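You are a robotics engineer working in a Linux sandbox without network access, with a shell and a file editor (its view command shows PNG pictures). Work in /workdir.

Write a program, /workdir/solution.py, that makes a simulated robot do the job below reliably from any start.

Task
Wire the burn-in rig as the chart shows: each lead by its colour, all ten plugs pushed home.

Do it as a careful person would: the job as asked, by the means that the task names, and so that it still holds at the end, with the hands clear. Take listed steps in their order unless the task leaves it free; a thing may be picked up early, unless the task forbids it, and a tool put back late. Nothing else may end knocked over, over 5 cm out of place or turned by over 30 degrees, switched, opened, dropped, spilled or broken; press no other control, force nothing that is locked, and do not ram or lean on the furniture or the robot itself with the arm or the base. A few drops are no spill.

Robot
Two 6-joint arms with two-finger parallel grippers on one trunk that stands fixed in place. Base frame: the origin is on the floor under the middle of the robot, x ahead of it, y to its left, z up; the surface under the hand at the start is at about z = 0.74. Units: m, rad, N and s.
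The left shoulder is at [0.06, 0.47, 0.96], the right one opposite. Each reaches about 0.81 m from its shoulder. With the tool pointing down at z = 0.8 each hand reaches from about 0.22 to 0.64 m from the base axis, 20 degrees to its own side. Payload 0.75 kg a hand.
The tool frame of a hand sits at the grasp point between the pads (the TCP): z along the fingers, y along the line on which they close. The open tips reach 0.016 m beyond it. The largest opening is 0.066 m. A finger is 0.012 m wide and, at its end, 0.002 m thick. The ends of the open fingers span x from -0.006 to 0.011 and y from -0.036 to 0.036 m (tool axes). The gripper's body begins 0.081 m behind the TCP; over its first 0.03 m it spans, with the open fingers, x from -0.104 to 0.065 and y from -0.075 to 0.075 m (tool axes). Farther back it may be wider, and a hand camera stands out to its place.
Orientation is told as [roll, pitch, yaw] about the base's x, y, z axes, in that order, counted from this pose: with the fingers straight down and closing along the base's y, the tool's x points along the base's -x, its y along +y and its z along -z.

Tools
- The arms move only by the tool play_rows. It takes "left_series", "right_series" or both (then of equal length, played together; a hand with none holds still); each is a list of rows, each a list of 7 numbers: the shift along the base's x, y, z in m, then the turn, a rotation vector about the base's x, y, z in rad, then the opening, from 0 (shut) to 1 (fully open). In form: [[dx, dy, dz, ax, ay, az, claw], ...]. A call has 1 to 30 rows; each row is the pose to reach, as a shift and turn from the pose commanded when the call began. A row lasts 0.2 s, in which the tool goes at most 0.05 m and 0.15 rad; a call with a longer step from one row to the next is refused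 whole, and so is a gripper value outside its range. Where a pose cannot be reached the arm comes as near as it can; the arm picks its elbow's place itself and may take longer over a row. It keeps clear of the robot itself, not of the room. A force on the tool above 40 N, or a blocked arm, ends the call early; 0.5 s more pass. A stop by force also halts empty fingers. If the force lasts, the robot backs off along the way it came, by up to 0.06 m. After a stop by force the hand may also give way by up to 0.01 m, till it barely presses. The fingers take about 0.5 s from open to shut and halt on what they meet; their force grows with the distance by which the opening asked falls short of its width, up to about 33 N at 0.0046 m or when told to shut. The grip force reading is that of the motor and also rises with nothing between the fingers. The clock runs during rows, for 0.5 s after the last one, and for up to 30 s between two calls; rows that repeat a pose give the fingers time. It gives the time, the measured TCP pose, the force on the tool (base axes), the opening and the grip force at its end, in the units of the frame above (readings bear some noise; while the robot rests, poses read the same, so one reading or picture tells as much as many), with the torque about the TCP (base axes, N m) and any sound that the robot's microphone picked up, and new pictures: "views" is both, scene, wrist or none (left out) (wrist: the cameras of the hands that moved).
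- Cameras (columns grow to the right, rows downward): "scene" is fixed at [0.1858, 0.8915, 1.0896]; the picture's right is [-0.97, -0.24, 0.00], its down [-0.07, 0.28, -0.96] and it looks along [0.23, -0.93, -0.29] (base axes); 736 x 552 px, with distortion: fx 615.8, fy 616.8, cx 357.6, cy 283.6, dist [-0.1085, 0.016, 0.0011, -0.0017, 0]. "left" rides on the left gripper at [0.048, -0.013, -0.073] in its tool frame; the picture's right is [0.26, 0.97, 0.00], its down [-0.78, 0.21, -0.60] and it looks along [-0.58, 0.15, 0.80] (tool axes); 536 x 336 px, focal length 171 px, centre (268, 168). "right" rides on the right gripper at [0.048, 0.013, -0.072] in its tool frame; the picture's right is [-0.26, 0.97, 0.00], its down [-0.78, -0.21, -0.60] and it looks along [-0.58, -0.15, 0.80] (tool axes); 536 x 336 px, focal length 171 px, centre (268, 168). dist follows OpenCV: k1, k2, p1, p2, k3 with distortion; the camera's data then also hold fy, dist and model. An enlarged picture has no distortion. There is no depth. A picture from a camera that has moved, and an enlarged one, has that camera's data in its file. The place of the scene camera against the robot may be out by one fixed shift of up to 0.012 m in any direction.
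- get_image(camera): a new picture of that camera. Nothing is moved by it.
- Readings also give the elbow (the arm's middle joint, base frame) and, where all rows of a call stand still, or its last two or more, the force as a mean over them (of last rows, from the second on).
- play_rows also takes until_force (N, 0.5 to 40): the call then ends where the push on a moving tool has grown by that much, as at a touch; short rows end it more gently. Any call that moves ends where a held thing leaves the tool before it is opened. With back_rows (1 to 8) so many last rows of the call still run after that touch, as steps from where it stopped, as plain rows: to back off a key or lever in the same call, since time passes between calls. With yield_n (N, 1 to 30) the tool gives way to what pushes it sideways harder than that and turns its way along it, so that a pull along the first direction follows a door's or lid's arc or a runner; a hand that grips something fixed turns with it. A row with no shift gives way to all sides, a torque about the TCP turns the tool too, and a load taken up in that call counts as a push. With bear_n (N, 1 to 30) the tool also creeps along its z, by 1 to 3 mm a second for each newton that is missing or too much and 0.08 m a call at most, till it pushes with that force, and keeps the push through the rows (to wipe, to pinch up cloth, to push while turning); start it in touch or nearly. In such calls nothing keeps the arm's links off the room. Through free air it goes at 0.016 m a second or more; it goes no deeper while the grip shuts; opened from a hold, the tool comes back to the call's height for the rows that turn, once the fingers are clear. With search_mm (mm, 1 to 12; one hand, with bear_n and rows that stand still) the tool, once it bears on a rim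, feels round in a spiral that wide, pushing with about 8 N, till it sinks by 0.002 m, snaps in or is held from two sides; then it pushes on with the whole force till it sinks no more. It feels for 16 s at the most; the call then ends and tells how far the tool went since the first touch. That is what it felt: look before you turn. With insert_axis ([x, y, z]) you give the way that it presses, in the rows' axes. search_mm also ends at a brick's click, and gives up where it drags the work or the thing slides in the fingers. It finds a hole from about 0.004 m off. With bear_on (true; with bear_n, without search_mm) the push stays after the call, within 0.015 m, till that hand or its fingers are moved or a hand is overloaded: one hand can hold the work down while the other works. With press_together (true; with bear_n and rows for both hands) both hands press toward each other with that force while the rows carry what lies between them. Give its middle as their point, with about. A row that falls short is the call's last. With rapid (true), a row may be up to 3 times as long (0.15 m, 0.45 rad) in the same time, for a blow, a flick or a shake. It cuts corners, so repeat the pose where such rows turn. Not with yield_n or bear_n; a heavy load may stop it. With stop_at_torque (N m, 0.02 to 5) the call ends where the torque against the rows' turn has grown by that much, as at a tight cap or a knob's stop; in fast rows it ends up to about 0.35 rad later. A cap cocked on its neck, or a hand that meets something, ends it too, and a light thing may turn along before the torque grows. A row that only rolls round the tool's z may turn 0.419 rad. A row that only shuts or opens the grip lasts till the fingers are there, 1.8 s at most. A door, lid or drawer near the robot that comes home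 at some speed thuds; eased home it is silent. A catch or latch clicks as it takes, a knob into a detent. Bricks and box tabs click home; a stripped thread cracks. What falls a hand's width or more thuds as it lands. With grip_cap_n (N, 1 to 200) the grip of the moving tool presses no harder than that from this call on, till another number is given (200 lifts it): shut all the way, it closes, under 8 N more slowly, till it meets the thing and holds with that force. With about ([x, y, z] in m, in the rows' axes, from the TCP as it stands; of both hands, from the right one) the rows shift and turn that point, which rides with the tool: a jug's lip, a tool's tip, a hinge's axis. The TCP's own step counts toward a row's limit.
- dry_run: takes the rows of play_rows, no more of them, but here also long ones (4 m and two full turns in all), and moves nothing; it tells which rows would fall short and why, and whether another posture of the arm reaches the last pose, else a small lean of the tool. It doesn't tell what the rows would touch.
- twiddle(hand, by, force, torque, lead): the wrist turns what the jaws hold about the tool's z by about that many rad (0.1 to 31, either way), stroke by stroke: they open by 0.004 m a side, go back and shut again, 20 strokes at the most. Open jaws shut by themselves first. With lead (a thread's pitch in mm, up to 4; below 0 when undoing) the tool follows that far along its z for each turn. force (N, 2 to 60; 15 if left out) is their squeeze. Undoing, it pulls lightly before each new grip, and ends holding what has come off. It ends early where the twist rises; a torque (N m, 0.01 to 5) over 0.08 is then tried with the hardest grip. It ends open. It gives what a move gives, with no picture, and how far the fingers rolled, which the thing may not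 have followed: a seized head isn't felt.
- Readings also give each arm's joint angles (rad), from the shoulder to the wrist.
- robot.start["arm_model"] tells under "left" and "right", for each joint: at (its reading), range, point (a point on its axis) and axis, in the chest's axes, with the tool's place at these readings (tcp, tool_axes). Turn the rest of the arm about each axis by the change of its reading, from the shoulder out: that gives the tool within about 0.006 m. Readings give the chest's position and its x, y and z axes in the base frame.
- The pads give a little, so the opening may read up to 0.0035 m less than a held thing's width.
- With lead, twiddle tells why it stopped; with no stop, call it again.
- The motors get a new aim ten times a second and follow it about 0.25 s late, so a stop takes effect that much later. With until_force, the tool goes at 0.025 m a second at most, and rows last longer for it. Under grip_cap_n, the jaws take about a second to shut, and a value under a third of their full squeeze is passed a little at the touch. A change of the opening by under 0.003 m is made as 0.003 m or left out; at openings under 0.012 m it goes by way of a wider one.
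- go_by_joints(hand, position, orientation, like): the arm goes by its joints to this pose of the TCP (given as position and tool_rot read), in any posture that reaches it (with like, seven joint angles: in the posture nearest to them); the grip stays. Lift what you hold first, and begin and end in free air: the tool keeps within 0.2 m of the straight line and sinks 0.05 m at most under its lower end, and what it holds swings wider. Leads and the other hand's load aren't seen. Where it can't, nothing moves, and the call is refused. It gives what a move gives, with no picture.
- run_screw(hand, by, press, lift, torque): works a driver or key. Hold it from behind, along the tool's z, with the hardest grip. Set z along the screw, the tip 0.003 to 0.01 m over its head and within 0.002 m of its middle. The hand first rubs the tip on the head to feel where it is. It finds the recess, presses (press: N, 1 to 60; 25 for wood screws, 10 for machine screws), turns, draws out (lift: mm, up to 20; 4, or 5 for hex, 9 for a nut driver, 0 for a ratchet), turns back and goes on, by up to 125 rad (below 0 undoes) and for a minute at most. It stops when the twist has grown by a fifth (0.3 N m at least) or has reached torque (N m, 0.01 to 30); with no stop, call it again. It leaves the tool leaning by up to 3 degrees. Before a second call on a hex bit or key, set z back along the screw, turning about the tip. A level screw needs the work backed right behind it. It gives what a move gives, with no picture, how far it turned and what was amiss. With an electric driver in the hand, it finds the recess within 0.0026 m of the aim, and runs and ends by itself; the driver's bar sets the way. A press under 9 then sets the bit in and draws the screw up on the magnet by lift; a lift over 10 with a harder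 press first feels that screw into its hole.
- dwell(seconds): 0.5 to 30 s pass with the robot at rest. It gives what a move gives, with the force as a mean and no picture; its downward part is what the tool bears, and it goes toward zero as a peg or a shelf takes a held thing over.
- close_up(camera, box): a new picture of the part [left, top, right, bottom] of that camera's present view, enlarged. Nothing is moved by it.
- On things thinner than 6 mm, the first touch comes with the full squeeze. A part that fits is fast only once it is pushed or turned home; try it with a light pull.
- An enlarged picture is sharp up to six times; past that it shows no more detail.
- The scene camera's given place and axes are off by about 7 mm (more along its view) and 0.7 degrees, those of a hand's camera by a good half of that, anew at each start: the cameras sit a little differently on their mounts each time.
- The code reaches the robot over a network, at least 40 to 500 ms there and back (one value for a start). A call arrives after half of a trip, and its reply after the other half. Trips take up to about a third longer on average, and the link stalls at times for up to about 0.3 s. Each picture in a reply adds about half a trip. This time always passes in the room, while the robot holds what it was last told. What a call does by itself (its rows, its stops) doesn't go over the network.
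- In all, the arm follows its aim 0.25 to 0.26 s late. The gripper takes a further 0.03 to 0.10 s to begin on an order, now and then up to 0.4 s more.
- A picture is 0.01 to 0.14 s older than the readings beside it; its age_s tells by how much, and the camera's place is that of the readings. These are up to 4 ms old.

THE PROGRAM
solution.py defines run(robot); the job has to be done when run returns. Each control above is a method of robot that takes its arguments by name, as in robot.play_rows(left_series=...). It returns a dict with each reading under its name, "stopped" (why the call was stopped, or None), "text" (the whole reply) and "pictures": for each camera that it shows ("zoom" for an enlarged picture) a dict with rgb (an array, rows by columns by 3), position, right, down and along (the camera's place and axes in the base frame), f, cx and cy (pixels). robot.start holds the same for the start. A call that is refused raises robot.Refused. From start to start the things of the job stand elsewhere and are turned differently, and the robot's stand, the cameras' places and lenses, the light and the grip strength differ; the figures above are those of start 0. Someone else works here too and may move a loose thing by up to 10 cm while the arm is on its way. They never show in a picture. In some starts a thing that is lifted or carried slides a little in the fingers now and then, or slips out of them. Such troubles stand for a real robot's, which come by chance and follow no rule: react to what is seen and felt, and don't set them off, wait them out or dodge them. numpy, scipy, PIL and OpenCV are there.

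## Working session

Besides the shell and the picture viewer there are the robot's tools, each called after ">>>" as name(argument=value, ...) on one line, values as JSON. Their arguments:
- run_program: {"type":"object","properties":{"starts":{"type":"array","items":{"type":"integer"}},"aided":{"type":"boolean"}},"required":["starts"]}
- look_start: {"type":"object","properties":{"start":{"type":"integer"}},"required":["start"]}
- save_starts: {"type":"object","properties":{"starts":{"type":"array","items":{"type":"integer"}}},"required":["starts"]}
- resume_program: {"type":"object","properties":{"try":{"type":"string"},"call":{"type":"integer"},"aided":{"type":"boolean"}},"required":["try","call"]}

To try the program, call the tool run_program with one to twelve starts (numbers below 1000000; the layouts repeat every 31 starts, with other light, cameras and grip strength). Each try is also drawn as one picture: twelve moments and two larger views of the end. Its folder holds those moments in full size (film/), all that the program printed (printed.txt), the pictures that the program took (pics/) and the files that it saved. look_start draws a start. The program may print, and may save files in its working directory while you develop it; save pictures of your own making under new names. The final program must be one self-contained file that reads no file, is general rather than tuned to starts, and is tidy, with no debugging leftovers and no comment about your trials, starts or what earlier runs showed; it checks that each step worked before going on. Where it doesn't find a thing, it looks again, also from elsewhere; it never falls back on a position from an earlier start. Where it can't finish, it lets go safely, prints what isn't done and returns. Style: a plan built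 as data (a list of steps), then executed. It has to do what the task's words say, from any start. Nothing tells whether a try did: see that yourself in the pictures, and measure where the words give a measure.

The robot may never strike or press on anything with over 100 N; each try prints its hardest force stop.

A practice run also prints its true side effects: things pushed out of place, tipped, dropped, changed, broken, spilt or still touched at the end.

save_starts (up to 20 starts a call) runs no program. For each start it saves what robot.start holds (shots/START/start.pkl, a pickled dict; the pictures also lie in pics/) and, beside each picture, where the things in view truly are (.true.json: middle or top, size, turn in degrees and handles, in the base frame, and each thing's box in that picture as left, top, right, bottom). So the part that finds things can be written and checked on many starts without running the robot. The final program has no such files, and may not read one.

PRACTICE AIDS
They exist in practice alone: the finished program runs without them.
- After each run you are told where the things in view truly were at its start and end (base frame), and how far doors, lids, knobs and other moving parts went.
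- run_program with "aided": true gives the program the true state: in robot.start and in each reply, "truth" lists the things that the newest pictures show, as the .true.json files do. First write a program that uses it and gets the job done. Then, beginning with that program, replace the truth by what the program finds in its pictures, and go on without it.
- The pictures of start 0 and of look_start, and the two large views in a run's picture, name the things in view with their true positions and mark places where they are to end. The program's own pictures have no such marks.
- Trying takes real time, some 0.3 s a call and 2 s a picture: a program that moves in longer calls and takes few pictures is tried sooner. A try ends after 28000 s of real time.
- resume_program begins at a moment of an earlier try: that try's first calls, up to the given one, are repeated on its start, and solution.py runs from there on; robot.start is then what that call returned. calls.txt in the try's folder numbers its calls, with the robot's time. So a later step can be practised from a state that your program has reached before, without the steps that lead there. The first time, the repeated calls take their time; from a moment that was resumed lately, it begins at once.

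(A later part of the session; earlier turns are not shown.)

```bash
cd /workdir && ls && cat src/a_base.py src/b_rig.py
```

```text
pics
runs
shots
solution.py
src
start0
tools
v
import math

import cv2
import numpy as np
from scipy.spatial.transform import Rotation

MM = 0.001
TABLE = 0.74
X, Y, Z = np.eye(3)


# ---------------------------------------------------------------- poses

def unit(v):
    return v / np.maximum(np.linalg.norm(v, axis=-1, keepdims=True), 1e-12)


def turn(vector):
    return cv2.Rodrigues(np.asarray(vector, float))[0]


def turn_of(matrix):
    return Rotation.from_matrix(matrix).as_rotvec()


def pose(place=(0, 0, 0), axes=None):
    out = np.eye(4)
    out[:3, 3] = place
    if axes is not None:
        out[:3, :3] = axes
    return out


def inverse(frame):
    return pose(-frame[:3, :3].T @ frame[:3, 3], frame[:3, :3].T)


def carry(frame, points):
    return np.asarray(points, float) @ frame[:3, :3].T + frame[:3, 3]


def shifted(frame, shift):
    return pose(frame[:3, 3] + shift, frame[:3, :3])


def nudged(frame, step, pivot=None):
    """The frame shifted by step[:3] and turned by step[3:] about the pivot (its own origin if none)."""
    pivot = frame[:3, 3] if pivot is None else pivot
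    spin = turn(step[3:])
    return pose(pivot + spin @ (frame[:3, 3] - pivot) + step[:3], spin @ frame[:3, :3])


def step_between(start, end, pivot=None):
    """The step for which nudged(start, step, pivot) is end."""
    pivot = start[:3, 3] if pivot is None else pivot
    spin = end[:3, :3] @ start[:3, :3].T
    return np.r_[end[:3, 3] - pivot - spin @ (start[:3, 3] - pivot), turn_of(spin)]


def tool_axes(heading, lean=0.0):
    """Fingers down, the camera looking along the heading, the tips leaning that way."""
    return turn(heading * Z) @ turn(-lean * Y) @ np.diag([-1.0, 1.0, -1.0])


def heading_of(vector):
    return math.atan2(vector[1], vector[0])


def wrapped(angle):
    return (angle + math.pi) % (2 * math.pi) - math.pi


# ---------------------------------------------------------------- pictures

class Picture:
    """One image with its lens; points are given in the camera's own axes."""

    def __init__(self, data):
        self.rgb = np.asarray(data['rgb'], np.float32)
        self.grey = self.rgb.mean(2)
        self.focal = float(data['f'])
        self.centre = np.array([data['cx'], data['cy']], float) - 0.5
        self.size = np.array(self.grey.shape[::-1])
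        axes = np.array([data['right'], data['down'], data['along']], float).T
        self.stated = pose(data['position'], Rotation.from_matrix(axes).as_matrix())

    def pixels(self, points):
        return points[..., :2] / np.maximum(points[..., 2:], 1e-3) * self.focal + self.centre

    def rays(self, pixels):
        flat = (np.asarray(pixels, float) - self.centre) / self.focal
        return np.concatenate([flat, np.ones_like(flat[..., :1])], -1)

    def shows(self, points, margin=0.0):
        pixels = self.pixels(points)
        return (points[..., 2] > 0.02) & ((pixels >= margin) & (pixels <= self.size - 1 - margin)).all(-1)


def sample(image, pixels):
    pixels = np.asarray(pixels, np.float32)
    return cv2.remap(image, pixels[..., 0], pixels[..., 1], cv2.INTER_LINEAR, borderMode=cv2.BORDER_REPLICATE)


def flattened(picture, camera, corner, across, down, size):
    """The picture redrawn on the plane corner + column * across + row * down, and where it covers it."""
    lens = np.array([[picture.focal, 0, picture.centre[0]], [0, picture.focal, picture.centre[1]], [0, 0, 1]])
    warp = lens @ camera[:3, :3].T @ np.c_[across, down, corner - camera[:3, 3]]
    image = cv2.warpPerspective(picture.rgb, warp, size, flags=cv2.INTER_LINEAR | cv2.WARP_INVERSE_MAP)
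    seen = cv2.warpPerspective(np.ones(picture.grey.shape, np.uint8), warp, size,
                               flags=cv2.INTER_NEAREST | cv2.WARP_INVERSE_MAP)
    depth = warp[2, 0] * np.arange(size[0]) + warp[2, 1] * np.arange(size[1])[:, None] + warp[2, 2]
    seen = (seen > 0) & (depth > 0)
    return image * seen[..., None], seen


def nearest_edges(image, pixels, normals, reach, least):
    """How far along each normal the image rises most steeply, and whether it rises by at least that much."""
    steps = np.arange(-int(reach) - 2, int(reach) + 3, dtype=float)
    line = pixels[:, None] + normals[:, None] * steps[:, None]
    side = normals[:, None, ::-1] * [0.7, -0.7]
    profile = (sample(image, line - side) + sample(image, line) + sample(image, line + side)) / 3
    rise = profile[:, 2:] - profile[:, :-2]
    peak = (rise[:, 1:-1] >= rise[:, :-2]) & (rise[:, 1:-1] >= rise[:, 2:])
    best = np.argmax(np.where(peak, rise[:, 1:-1], 0) / (1 + (steps[2:-2] / (reach + 0.5)) ** 2), 1)
    rows = np.arange(len(best))
    before, top, after = rise[rows, best], rise[rows, best + 1], rise[rows, best + 2]
    fraction = 0.5 * (before - after) / np.minimum(before - 2 * top + after, -1e-6)
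    return steps[2:-2][best] + np.clip(fraction, -0.5, 0.5), peak[rows, best] & (top > least)


def fit_camera(prior, pivot, spread, measure, reaches, guess=None):
    """Refine the camera's pose against a model until the model's edges lie on the picture's.

    measure(camera, reach) yields (picture, model points, normals, offsets, weights).  spread is the prior's
    information matrix about the pivot.  Returns the pose, the information that the pictures gave, and the
    number of edge points that agree.
    """
    camera, gained, agreeing = prior if guess is None else guess, np.zeros((6, 6)), 0
    for reach in reaches:
        slopes, misses, weights, widths = [], [], [], []
        for picture, points, normals, offsets, weight in measure(camera, reach):
            local = carry(inverse(camera), points)
            scale = picture.focal / local[:, 2]
            pull = np.c_[normals, -(normals * local[:, :2]).sum(1) / local[:, 2]] * scale[:, None] @ camera[:3, :3].T
            slopes.append(-np.c_[pull, np.cross(points - pivot, pull)])
            misses.append(offsets)
            weights.append(weight / (0.3 ** 2 + (0.15 * MM * scale) ** 2))
            widths.append(np.maximum(0.8, 0.35 * reach * scale))
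        if not slopes:
            return prior, np.zeros((6, 6)), 0
        slopes, misses, weights, widths = map(np.concatenate, (slopes, misses, weights, widths))
        moved, step = step_between(prior, camera, pivot), np.zeros(6)
        for _ in range(5):
            left = (misses - slopes @ step) / widths
            trust = weights / (1 + left ** 2) ** 2
            gained = slopes.T @ (slopes * trust[:, None])
            step = np.linalg.solve(gained + spread, slopes.T @ (trust * misses) - spread @ moved)
        camera, agreeing = nudged(camera, step, pivot), int((abs(left) < 1).sum())
    return camera, gained, agreeing


def likely_poses(picture, camera, pivot, doubt, points, grain, agreement, keep=3):
    """Camera poses within the doubt that suit the picture best, tried in steps of about `grain` pixels."""
    pixels = picture.pixels(carry(inverse(camera), points))
    root = np.linalg.cholesky(doubt)
    slopes = np.stack([(picture.pixels(carry(inverse(nudged(camera, 0.01 * step, pivot)), points)) - pixels).ravel()
                       for step in root.T]) / 0.01
    modes, sizes, _ = np.linalg.svd(slopes / math.sqrt(len(points)), full_matrices=False)
    counts = np.minimum(2.5 * sizes[:4] / (1.5 * grain), [15, 15, 3, 1]).round().astype(int)
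    grids = [np.linspace(-2.5, 2.5, 2 * count + 1) if count else [0.0] for count in counts]
    trials = np.stack(np.meshgrid(*grids), -1).reshape(-1, 4) @ modes[:, :4].T
    score = agreement(pixels + (trials @ slopes).reshape(len(trials), -1, 2), grain) - 0.004 * (trials ** 2).sum(1)
    return [nudged(camera, root @ trials[index], pivot) for index in np.argsort(-score)[:keep]]
from a_base import *
# ---------------------------------------------------------------- the rig and its print

# Outlines of the printed type, 100 units high; a second loop is a hole.
TYPE = {
    '1': '-8,50 -32,34 -32,18 -9,32 -9,-35 -33,-35 -33,-50 33,-50 33,-35 11,-35 11,50',
    '2': '20,45 10,49 -5,50 -19,46 -29,35 -33,22 -15,21 -9,33 2,35 11,31 14,21 11,13 5,6 -17,-13 -28,-26 -34,-37 '
         '-34,-50 34,-50 34,-34 -11,-34 -4,-23 23,0 31,13 33,25 29,38',
    '3': '-12,49 -26,40 -33,24 -15,23 -10,32 0,35 10,32 14,23 12,14 5,9 -9,8 -9,-6 5,-7 13,-12 16,-21 11,-32 0,-35 '
         '-11,-32 -17,-21 -35,-22 -29,-37 -18,-47 0,-50 14,-48 26,-42 34,-30 35,-19 31,-8 23,-2 13,1 27,9 32,21 '
         '30,35 24,43 14,48 2,50',
    '4': '4,50 -38,-14 -38,-29 7,-29 7,-50 26,-50 26,-29 38,-29 38,-15 26,-15 26,50 | 7,31 7,-15 -22,-15',
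    'A': '-12,50 -48,-50 -28,-50 -19,-25 19,-25 28,-50 48,-50 12,50 | 0,33 14,-9 -14,-9',
    'B': '-44,50 -44,-50 8,-50 26,-46 38,-38 44,-24 41,-10 34,-3 21,2 33,9 38,22 35,36 25,46 5,50 | '
         '-23,-7 8,-7 18,-10 23,-21 19,-30 7,-34 -23,-34 | -23,34 3,34 14,31 18,21 14,12 5,9 -23,9',
    'C': '20,47 1,50 -19,46 -34,35 -42,21 -45,1 -42,-21 -33,-37 -17,-47 1,-50 20,-47 35,-39 46,-23 29,-17 20,-29 '
         '2,-34 -12,-30 -21,-20 -25,0 -22,18 -13,30 1,34 18,30 27,19 45,24 35,40',
    'D': '-44,50 -44,-50 0,-50 16,-46 28,-39 38,-27 43,-10 43,12 39,25 32,36 20,44 8,48 -6,50 | '
         '-24,34 -6,34 9,30 18,22 23,9 23,-8 19,-19 12,-28 -2,-34 -24,-34',
    'E': '-40,50 -40,-50 40,-50 40,-34 -20,-34 -20,-7 32,-7 32,9 -20,9 -20,34 37,34 37,50',
    'K': '-45,50 -45,-50 -24,-50 -24,-13 -13,-5 22,-50 46,-50 1,8 42,50 19,50 -24,5 -24,50',
    'O': '-18,47 -34,38 -44,24 -48,1 -44,-22 -35,-37 -20,-47 0,-50 18,-47 33,-39 43,-25 48,-1 45,20 36,36 21,46 '
         '0,50 | 0,34 14,30 23,21 28,1 24,-19 15,-30 0,-34 -15,-30 -24,-19 -28,0 -24,20 -15,30',
    'P': '-41,50 -41,-50 -21,-50 -21,-15 8,-15 24,-11 35,-2 41,17 37,33 27,45 6,50 | '
         '-21,34 4,34 16,30 20,18 16,5 4,1 -21,1',
    'R': '-43,50 -43,-50 -23,-50 -23,-11 0,-11 23,-50 45,-50 19,-8 34,1 42,19 38,35 27,46 7,50 | '
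         '-23,34 5,34 17,30 21,20 17,9 6,5 -23,5',
    'S': '-16,48 -29,42 -37,26 -35,12 -26,2 -10,-4 12,-10 20,-17 19,-28 11,-33 -2,-34 -14,-30 -21,-20 -40,-24 '
         '-32,-41 -18,-48 0,-50 18,-48 32,-40 40,-24 37,-9 26,2 -11,13 -17,22 -12,32 0,35 12,32 19,24 37,27 '
         '30,41 17,48 0,50',
    'U': '-42,50 -42,-14 -37,-33 -24,-45 -1,-50 23,-45 37,-33 42,-14 42,50 22,50 22,-12 16,-28 0,-34 -16,-28 '
         '-22,-12 -22,50',
    'W': '-66,50 -43,-50 -18,-50 0,27 18,-50 43,-50 66,50 47,50 30,-30 11,50 -11,50 -30,-30 -47,50',
}

# The rig's frame lies on the table under socket 3: x into the boxes, y along them to the left, z up.
SOCKETS = {'POWER DC': 385, 'DOCK A': 285, 'DOCK B': 175, 'SOURCE 1': 84, 'SOURCE 2': 42, 'SOURCE 3': 0,
           'SOURCE 4': -42, 'SOURCE DC': -84, 'DOCK C': -175, 'DOCK D': -285}
SOCKET_HEIGHT = 28 * MM
RIG_TOP = 58.3 * MM
RIG_ENDS = (-330 * MM, 420 * MM)
COLOUR_BAR = ((220, 210, 40), (50, 200, 210), (50, 190, 60), (210, 60, 200), (220, 60, 55), (60, 70, 215))


def socket_place(name):
    return np.array([0, SOCKETS[name] * MM, SOCKET_HEIGHT])


def glyph(letter, right, up, height):
    return [np.array([point.split(',') for point in loop.split()], float) * height / 100 + [right, up]
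            for loop in TYPE[letter].split('|')]


def oblong(right, up, width, height):
    return np.array([[-1, -1], [1, -1], [1, 1], [-1, 1]]) * [width / 2, height / 2] + [right, up]


def disc(right, up, diameter):
    angles = np.linspace(0, 2 * math.pi, 24, endpoint=False)
    return np.c_[np.cos(angles), np.sin(angles)] * diameter / 2 + [right, up]


def rig_marks():
    """All print as (face, loops, light on dark?, stroke width), in mm to the right and up as it is read."""
    marks = []

    def write(face, letters, light):
        for letter, right, up, height in letters:
            height *= {'C': 1.03, 'O': 1.03, '3': 1.005, 'D': 0.985, 'K': 1.025}.get(letter, 1)
            marks.append((face, glyph(letter, right, up, height), light, 0.18 * height))

    for name, place in SOCKETS.items():
        box, label = name.split()
        at, light = -place, box != 'POWER'
        if label == 'DC':
            write('front', [('D', at - 6.75, 46, 13.65), ('C', at + 6.95, 46, 13.65)], light)
            marks.append(('rim', [disc(at, 28, 8.1), disc(at, 28, 6.3)], True, 0.9) if light else
                         ('rim', [disc(at, 28, 6.8)], False, 3.0))
        else:
            nudge = {'1': 0.15, '2': -0.3, '3': -0.3, 'A': -0.2, 'C': -0.1}.get(label, 0)
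            write('front', [(label, at + nudge, 46.05, 13.85)], light)
            marks.append(('rim', [oblong(at, 28, 16.9, 7.3), oblong(at, 28, 15.0, 5.3)], True, 0.9))
        if box == 'DOCK':
            first = -28.7 if label in 'ABC' else -28.8
            offsets = (0, 13.2, 26.75, 40.1, {'A': 57.1, 'B': 57.6, 'C': 57.45, 'D': 57.65}[label])
            write('top', [(c, at + first + o, 16.1, 12.65) for c, o in zip('DOCK' + label, offsets)], True)
        elif box == 'POWER':
            write('top', [(c, at + o, 19.4, 9.0) for c, o in zip('POWER', (-20.1, -10.9, 0.15, 10.85, 19.9))], False)
            marks += [('top', [oblong(at, 58.35 + 7.7 * i, 42.1, 3.2)], False, 3.2) for i in range(7)]
        elif label == 'DC':
            write('top', [('D', at - 8.7, 22.6, 16.95), ('C', at + 8.55, 22.6, 16.95)], False)
        else:
            nudge = {'1': 0.45, '2': -0.4, '3': -0.5}.get(label, 0)
            write('top', [(label, at + nudge, 22.65, 24.5)], False)
    marks.append(('top', [oblong(0, 54.7, 210.2, 99.3)], True, 4.0))
    return marks


def on_face(face, flat):
    flat = np.asarray(flat, float) * MM
    right, up = flat[..., 0], flat[..., 1]
    if face == 'top':
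        return np.stack([up, -right, np.full_like(up, RIG_TOP)], -1)
    return np.stack([np.full_like(up, -0.45 * MM if face == 'rim' else 0), -right, up], -1)


def rig_edges():
    """Points on the print's edges, their directions (the light side to the left) and stroke widths."""
    points, tangents, strokes = [], [], []
    for face, loops, light, stroke in rig_marks():
        for index, loop in enumerate(loops):
            if (cv2.contourArea(loop.astype(np.float32), True) > 0) != ((index == 0) == light):
                loop = loop[::-1]
            for start, end in zip(loop, np.roll(loop, -1, 0)):
                count = max(1, round(np.linalg.norm(end - start) / max(1.2, stroke * 0.7)))
                points.append(on_face(face, start + (end - start) * ((np.arange(count) + 0.5) / count)[:, None]))
                tangents += [unit(on_face(face, end) - on_face(face, start))] * count
                strokes += [stroke * MM] * count
    return np.concatenate(points), np.array(tangents), np.array(strokes)


RIG_EDGES = rig_edges()


def rig_lines(picture, camera, free=True):
    """The print's edge points that a picture shows: their numbers, pixels, normals and stroke widths in pixels."""
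    points, tangents, strokes = RIG_EDGES
    outward = np.where(points[:, 2:] < RIG_TOP - MM, -X, Z)
    local = carry(inverse(camera), points)
    chosen = np.flatnonzero(free & ((unit(camera[:3, 3] - points) * outward).sum(1) > 0.12) & picture.shows(local, 4))
    local, tangents = local[chosen], tangents[chosen]
    pixels = picture.pixels(local)
    normals = unit(picture.pixels(local + 0.1 * MM * tangents @ camera[:3, :3]) - pixels)[:, ::-1] * [1, -1]
    inward = np.cross(outward[chosen], tangents) * strokes[chosen, None]
    return chosen, pixels, normals, ((picture.pixels(local + inward @ camera[:3, :3]) - pixels) * normals).sum(1)


def measure_rig(pictures, camera, reach):
    points = RIG_EDGES[0]
    free = np.ones(len(points), bool)
    for picture in sorted(pictures, key=lambda p: -p.focal):
        chosen, pixels, normals, widths = rig_lines(picture, camera, free)
        if not len(chosen):
            continue
        free[chosen] = False
        span = max(1.5, reach * picture.focal / np.median(carry(inverse(camera), points[chosen])[:, 2]))
        offsets, found = nearest_edges(picture.grey, pixels, normals, span, 14)
        found &= widths > 1.0
        weights = np.clip(widths[found] / 3, 0, 1) ** 2 * 0.3
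        yield picture, points[chosen[found]], normals[found], offsets[found], weights


def sight_rig(pictures, camera, pivot, doubt):
    """The camera's pose from the rig's print, the information in it, and the share of the print that agrees."""
    spread, picture = np.linalg.inv(doubt), pictures[-1]
    chosen, _, normals, widths = rig_lines(picture, camera)
    kept = np.flatnonzero(widths > 1.3)
    if len(kept) < 40:
        return camera, np.zeros((6, 6)), 0.0
    kept = kept[::1 + len(kept) // 250]
    points, normals, widths = RIG_EDGES[0][chosen[kept]], normals[kept], widths[kept]

    def agreement(pixels, blur):
        smooth = cv2.GaussianBlur(picture.grey, (0, 0), blur)
        across = normals * np.minimum(widths / 2, 2 * blur)[:, None]
        return np.clip(sample(smooth, pixels + across) - sample(smooth, pixels - across), -40, 40).mean(1) / 40

    blur = max(0.7, np.median(widths) / 3)
    guesses = likely_poses(picture, camera, pivot, doubt, points, blur, agreement)
    fits = [fit_camera(camera, pivot, spread, lambda c, reach: measure_rig(pictures, c, reach),
                       np.array([3, 2, 1.3, 0.8, 0.5]) * MM, guess) for guess in guesses]
    camera, information, _ = max(fits, key=lambda fit: fit[2])
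    share = agreement(picture.pixels(carry(inverse(camera), points))[None], 0.7)[0]
    return camera, information, share


def source_label(scale):
    """The source's top as it looks from above, with x up and y to the left."""
    image = np.full((int(120 * scale * 4), int(230 * scale * 4), 3), 60, np.uint8)

    def paint(loops, colour):
        cv2.fillPoly(image, [np.int32((loop * [1, -1] + [115, 115]) * scale * 4) for loop in loops], colour)

    paint([oblong(0, 55, 210, 100)], (220, 220, 220))
    for index, colour in enumerate(COLOUR_BAR):
        paint([oblong(-55 + 27.5 * index, 57.7, 27.5, 18)], colour)
    for face, loops, light, _ in rig_marks():
        if face == 'top' and not light and abs(loops[0][:, 0]).max() < 105:
            paint(loops, (60, 60, 60))
    return cv2.resize(image, None, fx=0.25, fy=0.25, interpolation=cv2.INTER_AREA).astype(np.float32)


def search_rig(picture, camera):
    """The rig's rough pose in the base frame from the label on the source, and how well it matches."""
    cell, best = 2 * MM, (-1.0, None)
    label = source_label(MM / cell)
    for heading in np.radians(np.arange(-24, 25, 2.0)):
        axes = turn(heading * Z)
        corner = np.array([0.5, 0, TABLE + RIG_TOP]) + axes @ [0.3, 0.42, 0]
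        image, _ = flattened(picture, camera, corner, -cell * axes[:, 1], -cell * axes[:, 0], (420, 260))
        score = cv2.matchTemplate(image, label, cv2.TM_CCOEFF_NORMED)
        row, column = np.unravel_index(np.argmax(np.nan_to_num(score)), score.shape)
        if score[row, column] > best[0]:
            place = corner - axes @ [(row - 0.5) * cell + 115 * MM, (column - 0.5) * cell + 115 * MM, RIG_TOP]
            best = float(score[row, column]), pose(place, axes)
    return best[1], best[0]
```

```bash
cd /workdir && cat src/c_arm.py src/d_hand.py src/e_plug.py
```

```text
from b_rig import *
# ---------------------------------------------------------------- arms

JOINTS = [0, 1, 3, 4, 5, 6]
FULL_GAP = 66 * MM
# What is unknown of an arm: six joint offsets, a shift of its readings, and the seat of its camera.
ARM_SPREAD = np.r_[0.025, 0.012, 0.012, 0.06, 0.04, 0.06, [1.5 * MM] * 3, [6 * MM] * 3, [0.008] * 3]
SIGHTING_NOISE = np.diag([(0.3 * MM) ** 2] * 3 + [0.002 ** 2] * 3)


def twists(axes, points, pivot):
    """The steps about the pivot that unit turns about these lines make, as columns."""
    return np.c_[np.cross(axes, pivot - points), axes].T


class Arm:
    """One arm.  Its poses are the true ones in the rig's frame, unless they are called read or commanded."""

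    def __init__(self, robot, side):
        self.robot, self.side, self.sign = robot, side, 1 if side == 'left' else -1
        model, chest = robot.start['arm_model'][side], pose(robot.start['chest position'])
        self.axes = unit(np.array(model['axis'], float)[JOINTS])
        self.points = carry(chest, np.array(model['point'])[JOINTS])
        self.zero = np.array(model['at'])[JOINTS]
        self.limits = np.array(model['range'])[JOINTS]
        self.flange = chest @ pose(model['tcp'], Rotation.from_matrix(np.transpose(model['tool_axes'])).as_matrix())
        self.span = np.linalg.norm(self.points[[2, 4]] - self.points[[1, 2]], axis=1).sum()
        self.errors = np.zeros(len(ARM_SPREAD))
        self.base = np.eye(4)
        self.take(robot.start)
        self.stated_seat = inverse(self.read) @ Picture(robot.start['pictures'][side]).stated
        self.command, self.opening = self.read, FULL_GAP

    def take(self, reply):
        axes = Rotation.from_euler('xyz', reply[self.side + '_tool_rot']).as_matrix() @ tool_axes(0)
        self.read = pose(reply[self.side + '_position'], axes)
        self.joints = np.array(reply[self.side + '_joint angles'])[JOINTS]
        self.gap = reply[self.side + '_finger_gap']
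        self.force = np.array(reply.get(self.side + '_mean force', reply[self.side + '_wrist_force']))
        self.reply = reply

    def chain(self, joints):
        """The joints' axes, points on them, and the tool, in the base frame."""
        frame, axes, points = np.eye(4), [], []
        for axis, point, angle in zip(self.axes, self.points, joints - self.zero):
            axes.append(frame[:3, :3] @ axis)
            points.append(carry(frame, point))
            spin = turn(axis * angle)
            frame = frame @ pose(point - spin @ point, spin)
        return np.array(axes), np.array(points), frame @ self.flange

    def true_tool(self, joints, read):
        correction = self.chain(joints + self.errors[:6])[2] @ inverse(self.chain(joints)[2])
        return self.base @ shifted(correction @ read, self.errors[6:9])

    @property
    def tool(self):
        return self.true_tool(self.joints, self.read)

    @property
    def seat(self):
        return nudged(self.stated_seat, self.errors[9:])

    @property
    def camera(self):
        return self.tool @ self.seat

    def solve(self, goal, spare=0.0):
        """The joint angles that put the tool at a goal in the base frame, or None."""
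        wrist = carry(goal @ inverse(self.flange), self.points[4]) - self.points[1]
        if np.linalg.norm(wrist) > self.span - spare:
            return None
        bearing = heading_of(wrist)
        joints = self.zero.copy()
        joints[0] += (bearing - heading_of(self.points[4] - self.points[1])) * self.axes[0, 2]
        joints[5] = wrapped(heading_of(goal[:3, 1]) - math.pi / 2 - bearing) * self.sign
        for _ in range(30):
            axes, points, tool = self.chain(joints)
            miss = step_between(tool, goal)
            if abs(miss).max() < 2e-5:
                inside = (joints > self.limits[:, 0] + 0.1) & (joints < self.limits[:, 1] - 0.1)
                return joints if inside.all() else None
            slopes = twists(axes, points, tool[:3, 3])
            step = np.linalg.solve(slopes.T @ slopes + 1e-5 * np.eye(6), slopes.T @ miss)
            joints += step / max(1.0, abs(step).max() / 0.4)
        return None

    def joints_for(self, target, spare=0.0):
        """What the joints read when the tool truly is at the target, or None if it is out of reach."""
        joints = self.solve(shifted(inverse(self.base) @ target, -self.errors[6:9]), spare)
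        return None if joints is None else joints - self.errors[:6]

    def play(self, commands, rest=2, **options):
        """Run through the commanded poses, and stay at the last one for some more rows."""
        commands = list(commands) + commands[-1:] * rest
        for first in range(0, len(commands), 20):
            part = commands[first:first + 20]
            rows = [[*map(float, step_between(self.command, command)), self.opening / FULL_GAP] for command in part]
            self.take(self.robot.play_rows(**{self.side + '_series': rows}, **options))
            self.command = part[-1]
            if self.reply['stopped']:
                self.command = self.read
                return False
        return True

    def line(self, start, end, pace):
        step = step_between(start, end)
        count = max(1, math.ceil(np.linalg.norm(step[:3]) / pace), math.ceil(np.linalg.norm(step[3:]) / 0.13))
        return [nudged(start, step * (row + 1) / count) for row in range(count)]

    def travel(self, *targets, pace=0.04):
        """Go through the targets on straight lines, turning the way that the joints allow."""
        commands, start = [self.command], self.joints
        for target in targets:
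            end = self.joints_for(target)
            if end is None:
                return False
            origin, goal = commands[-1][:3, 3], self.chain(end)[2][:3, 3]
            count = 1 + int(abs(end - start).max() / 1.5)
            for part in np.arange(1, count + 1) / count:
                axes = self.chain(start + (end - start) * part)[2][:3, :3]
                commands += self.line(commands[-1], pose(origin + (goal - origin) * part, axes), pace)
            start = end
        return self.play(commands[1:])

    def shift(self, step, pivot=None, pace=0.02, **options):
        """Move the commanded pose by a step in the rig's frame."""
        tool = self.tool
        change = step_between(tool, nudged(tool, step, pivot))
        change = (change.reshape(2, 3) @ self.base[:3, :3]).ravel()
        return self.play(self.line(self.command, nudged(self.command, change), pace), **options)

    def settle(self, target, within=1.0 * MM, tries=4):
        """Correct the command until the soft joints have brought the tool to the target."""
        for _ in range(tries):
            miss = step_between(self.tool, target)
            if np.linalg.norm(miss[:3]) < within and np.linalg.norm(miss[3:]) < within / 0.06:
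                return True
            if not self.shift(0.85 * miss):
                return False
        return False

    def grip(self, gap):
        self.opening = gap
        return self.play([self.command], rest=4)

    def look(self):
        reply = self.robot.get_image(camera=self.side)
        return Picture(reply['pictures'][self.side])

    def zoom(self, lens, points, margin=4):
        """An enlarged picture of the part of the wide one that holds the points, given in the camera's axes."""
        pixels = np.clip(lens.pixels(points), 0, lens.size)
        low, high = pixels.min(0) - margin, pixels.max(0) + margin
        half = lens.size / 2 * np.clip(((high - low) / lens.size).max(), 1 / 6, 1)
        middle = np.clip((low + high) / 2, half, lens.size - half)
        reply = self.robot.close_up(camera=self.side, box=[*map(float, middle - half), *map(float, middle + half)])
        return Picture(reply['pictures']['zoom'])


class Calibration:
    """Where the rig stands and how each arm misreads itself, fitted to all sightings of the rig's print."""

    def __init__(self, arms):
        self.arms, self.sightings = arms, []
        self.values = np.zeros(4 + len(arms) * len(ARM_SPREAD))
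        self.prior = np.diag(np.r_[1, 1, 3 * MM, 1, np.tile(ARM_SPREAD, len(arms))] ** -2.0)
        self.pull = np.zeros(len(self.values))
        self.covariance = np.linalg.inv(self.prior)
        self.spread_out()

    def columns(self, arm):
        return 4 + len(ARM_SPREAD) * self.arms.index(arm) + np.arange(len(ARM_SPREAD))

    def spread_out(self):
        for arm in self.arms:
            arm.base = inverse(pose(self.values[:3] + TABLE * Z, turn(self.values[3] * Z)))
            arm.errors = self.values[self.columns(arm)]

    def predict(self, arm, joints, read, pivot):
        """The camera's pose, and how it moves about the pivot with each unknown."""
        tool = arm.true_tool(joints, read)
        camera, spin = tool @ arm.seat, arm.base[:3, :3]
        axes, points, _ = arm.chain(joints + arm.errors[:6])
        slopes = np.zeros((6, len(self.values)))
        slopes[:3, :3], slopes[:, 3:4] = -spin, twists(-Z[None], np.zeros(3), pivot)
        slopes[:, self.columns(arm)] = np.c_[
            twists(axes @ spin.T, carry(arm.base, points), pivot), np.r_[spin, np.zeros((3, 3))],
            np.r_[tool[:3, :3], np.zeros((3, 3))], twists(tool[:3, :3].T, camera[:3, 3], pivot)]
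        return camera, slopes

    def doubt(self, arm, pivot):
        slopes = self.predict(arm, arm.joints, arm.read, pivot)[1]
        return slopes @ self.covariance @ slopes.T + SIGHTING_NOISE

    def add_sighting(self, arm, camera, information, pivot):
        information = np.linalg.solve(np.eye(6) + information @ SIGHTING_NOISE, information)
        self.sightings.append((arm, arm.joints, arm.read, camera, information, pivot))
        self.refit()

    def add_seat(self, arm, seat, information):
        columns = self.columns(arm)[9:]
        self.prior[np.ix_(columns, columns)] += information
        self.pull[columns] += information @ step_between(arm.stated_seat, seat)
        self.refit()

    def refit(self):
        for _ in range(3):
            normal, push = self.prior.copy(), self.pull - self.prior @ self.values
            for arm, joints, read, seen, information, pivot in self.sightings:
                camera, slopes = self.predict(arm, joints, read, pivot)
                miss = step_between(camera, seen, pivot)
                weight = information / (1 + miss @ information @ miss / 30)
                normal += slopes.T @ weight @ slopes
                push += slopes.T @ weight @ miss
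            self.covariance = np.linalg.inv(normal)
            self.values += self.covariance @ push
            self.spread_out()
from c_arm import *
# ---------------------------------------------------------------- the fingers in the picture

# A finger's outline as its camera sees it: forward edge, tip, rear edge.  Tool axes, y outward from the pad, mm.
FINGER_OUTLINE = np.array([[-23.5, 6.3, -45], [-0.7, -0.2, 16], [9.2, 0.25, 17.4], [17.8, 23.2, -30]])


def finger_edges(gap):
    """Points on both fingers' outlines, their directions, and a point inside the finger for each."""
    points, tangents, cores = [], [], []
    for side in (1, -1):
        corners = (FINGER_OUTLINE * MM + gap / 2 * Y) * [1, side, 1]
        for start, end, count in zip(corners, corners[1:], (24, 6, 24)):
            points.append(start + (end - start) * np.linspace(0.1, 0.9, count)[:, None])
            tangents += [unit(end - start)] * count
            cores += [corners.mean(0)] * count
    return np.concatenate(points), np.array(tangents), np.array(cores)


def finger_lines(picture, seat, gap):
    points, tangents, cores = finger_edges(gap)
    pixels, ahead, inside = (picture.pixels(carry(inverse(seat), p)) for p in (points, points + MM * tangents, cores))
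    normals = unit(ahead - pixels)[:, ::-1] * [1, -1]
    return points, pixels, normals * np.sign((normals * (pixels - inside)).sum(1))[:, None]


def measure_fingers(views, seat, reach):
    for picture, gap in views:
        points, pixels, normals = finger_lines(picture, seat, gap)
        offsets, found = nearest_edges(picture.grey, pixels, normals, max(1.5, reach * picture.focal / 0.08), 25)
        found &= picture.shows(carry(inverse(seat), points), 3)
        yield picture, points[found], normals[found], offsets[found], np.full(found.sum(), 0.3)


def find_seat(views, stated):
    """Where the camera truly sits on the tool, from pictures of the fingers against the table."""
    shifts = np.mgrid[-14:15:2, -14:15:2, -14:15:2].reshape(3, -1).T * MM
    score = np.zeros(len(shifts))
    for picture, gap in views:
        points, _, normals = finger_lines(picture, stated, gap)
        pixels = picture.pixels(carry(inverse(stated), points - shifts[:, None]))
        smooth = cv2.GaussianBlur(picture.grey, (0, 0), 1.5)
        score += np.clip(sample(smooth, pixels + 3 * normals) - sample(smooth, pixels - 3 * normals), 0, 80).sum(1)
    seat = shifted(stated, shifts[np.argmax(score)])
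    return fit_camera(seat, seat[:3, 3], np.diag(ARM_SPREAD[9:] ** -2.0),
                      lambda camera, reach: measure_fingers(views, camera, reach), np.array([2.5, 1.5, 1, 0.7]) * MM)
from d_hand import *
# ---------------------------------------------------------------- plugs

# How much of each colour there is in a pixel, once the table has been made grey.
TINTS = {'red': (1, -1, 0), 'yellow': (0, 1, -1), 'green': (-1, 1, 0), 'blue': (-1, 0, 1), 'white': (-1, 0, 1)}
PLUG_HEIGHT = 6 * MM
BODY_LENGTH = 28 * MM


def lathed(*rings):
    angles = np.linspace(0, 2 * math.pi, 16, endpoint=False)
    return np.concatenate([np.c_[np.full(16, x), r * np.cos(angles), r * np.sin(angles)] for x, r in rings]) * MM


def rounded(back, front, half_width, half_height, radius):
    ball = unit(np.mgrid[0:3, 0:3, 0:3].reshape(3, -1).T[1:].astype(float)) * radius
    corner = ball + np.array([(front - back) / 2, half_width, half_height]) - radius
    signs = np.mgrid[-1:2:2, -1:2:2, -1:2:2].reshape(3, -1).T
    return ((corner * signs[:, None]).reshape(-1, 3) + (front + back) / 2 * X) * MM


class Shape:
    """A plug's convex parts.  Its frame lies where the nose leaves the body, with x along the nose."""

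    def __init__(self, body, sleeve, nose):
        self.body, self.sleeve, self.nose = body, sleeve, nose
        self.half_width, self.nose_length = body[:, 1].max(), nose[:, 0].max()


FLAT = Shape(rounded(-27.6, 0, 9.8, 5.8, 1.9), lathed((-27.6, 4.3), (-38.5, 2.85)), rounded(-1, 8.5, 7, 2.25, 0.3))
ROUND = Shape(lathed((0, 5.9), (-27, 5.9)), lathed((-27, 5.0), (-38.5, 2.5)), lathed((-1, 2.5), (9, 2.5), (10, 1.0)))


def shape_of(colour):
    return ROUND if colour == 'white' else FLAT


def inside(polygon, pixels, margin):
    polygon = np.asarray(polygon, np.float32)
    return np.array([cv2.pointPolygonTest(polygon, (float(u), float(v)), True) > -margin for u, v in pixels], bool)


def plug_lines(picture, camera, shape):
    """Points on the outline of the plug's coloured parts, their pixels, and normals that point inward."""
    parts, hulls = [shape.body, shape.sleeve], []
    for part in parts:
        pixels = picture.pixels(carry(inverse(camera), part))
        order = cv2.convexHull(pixels.astype(np.float32), returnPoints=False).ravel()
        hulls.append((part[order], pixels[order]))
    points, normals = [], []
    for (corners, pixels), (_, other) in zip(hulls, hulls[::-1]):
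        sides, spans = np.roll(corners, -1, 0) - corners, np.roll(pixels, -1, 0) - pixels
        lengths = np.linalg.norm(sides, axis=1)
        ends = np.cumsum(lengths)
        marks = np.arange(0.5 * MM, ends[-1], 0.8 * MM)
        side = np.searchsorted(ends, marks)
        found = corners[side] + sides[side] * (1 - (ends[side] - marks) / lengths[side])[:, None]
        inward = unit(spans[side])[:, ::-1] * [-1, 1]
        cord = (found[:, 0] < shape.sleeve[:, 0].min() + 0.3 * MM)
        kept = ~cord & ~inside(other, picture.pixels(carry(inverse(camera), found)), 1.5)
        points.append(found[kept])
        normals.append(inward[kept])
    points = np.concatenate(points)
    return points, picture.pixels(carry(inverse(camera), points)), np.concatenate(normals)


def behind_fingers(picture, seat, gap, local):
    """Which of the points, given in the camera's axes, the fingers hide."""
    hidden, in_tool = np.zeros(len(local), bool), carry(seat, local)
    for side in (1, -1):
        corners = (FINGER_OUTLINE * MM + gap / 2 * Y) * [1, side, 1]
        beyond_pad = [side * p[..., 1] - gap / 2 - 0.106 * (16 * MM - p[..., 2]) for p in (in_tool, seat[:3, 3])]
        covered = inside(picture.pixels(carry(inverse(seat), corners)), picture.pixels(local), 0.004 * picture.focal)
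        hidden |= covered & ((beyond_pad[0] > 0.3 * MM) | (beyond_pad[1] > 0))
    return hidden


def fit_plug(picture, tint, shape, camera, doubt, hidden):
    """The camera's pose in the plug's frame, the information in it, and the share of the outline that agrees.

    The doubt is taken about the middle of the plug's body.
    """
    pivot, image = -BODY_LENGTH / 2 * X, cv2.GaussianBlur(picture.rgb @ np.float32(tint), (0, 0), 0.8)
    scale = picture.focal / np.linalg.norm(camera[:3, 3] - pivot)

    def outline(camera):
        points, pixels, normals = plug_lines(picture, camera, shape)
        local = carry(inverse(camera), points)
        kept = picture.shows(local, 3) & ~hidden(local)
        return points[kept], pixels[kept], normals[kept]

    points, _, normals = outline(camera)
    if len(points) < 25:
        return camera, np.zeros((6, 6)), 0.0
    full = max(12.0, 0.4 * np.percentile(image, 99.7))

    def agreement(pixels, blur, normals=normals):
        smooth = cv2.GaussianBlur(image, (0, 0), blur)
        rise = sample(smooth, pixels + 2 * blur * normals) - sample(smooth, pixels - 2 * blur * normals)
        return np.clip(rise / full, -1, 1).mean(1)

    def measure(camera, reach):
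        points, pixels, normals = outline(camera)
        if len(points):
            offsets, found = nearest_edges(image, pixels, normals, max(1.5, reach * scale), 0.12 * full)
            yield picture, points[found], normals[found], offsets[found], np.full(found.sum(), 0.5)

    guess = likely_poses(picture, camera, pivot, doubt, points, max(0.8, 0.8 * MM * scale), agreement, 1)[0]
    camera, information, agreeing = fit_camera(camera, pivot, np.linalg.inv(doubt), measure,
                                               np.array([3, 2, 1.3, 0.8, 0.5, 0.4]) * MM, guess)
    return camera, information, agreeing / max(25, len(outline(camera)[0]))
```

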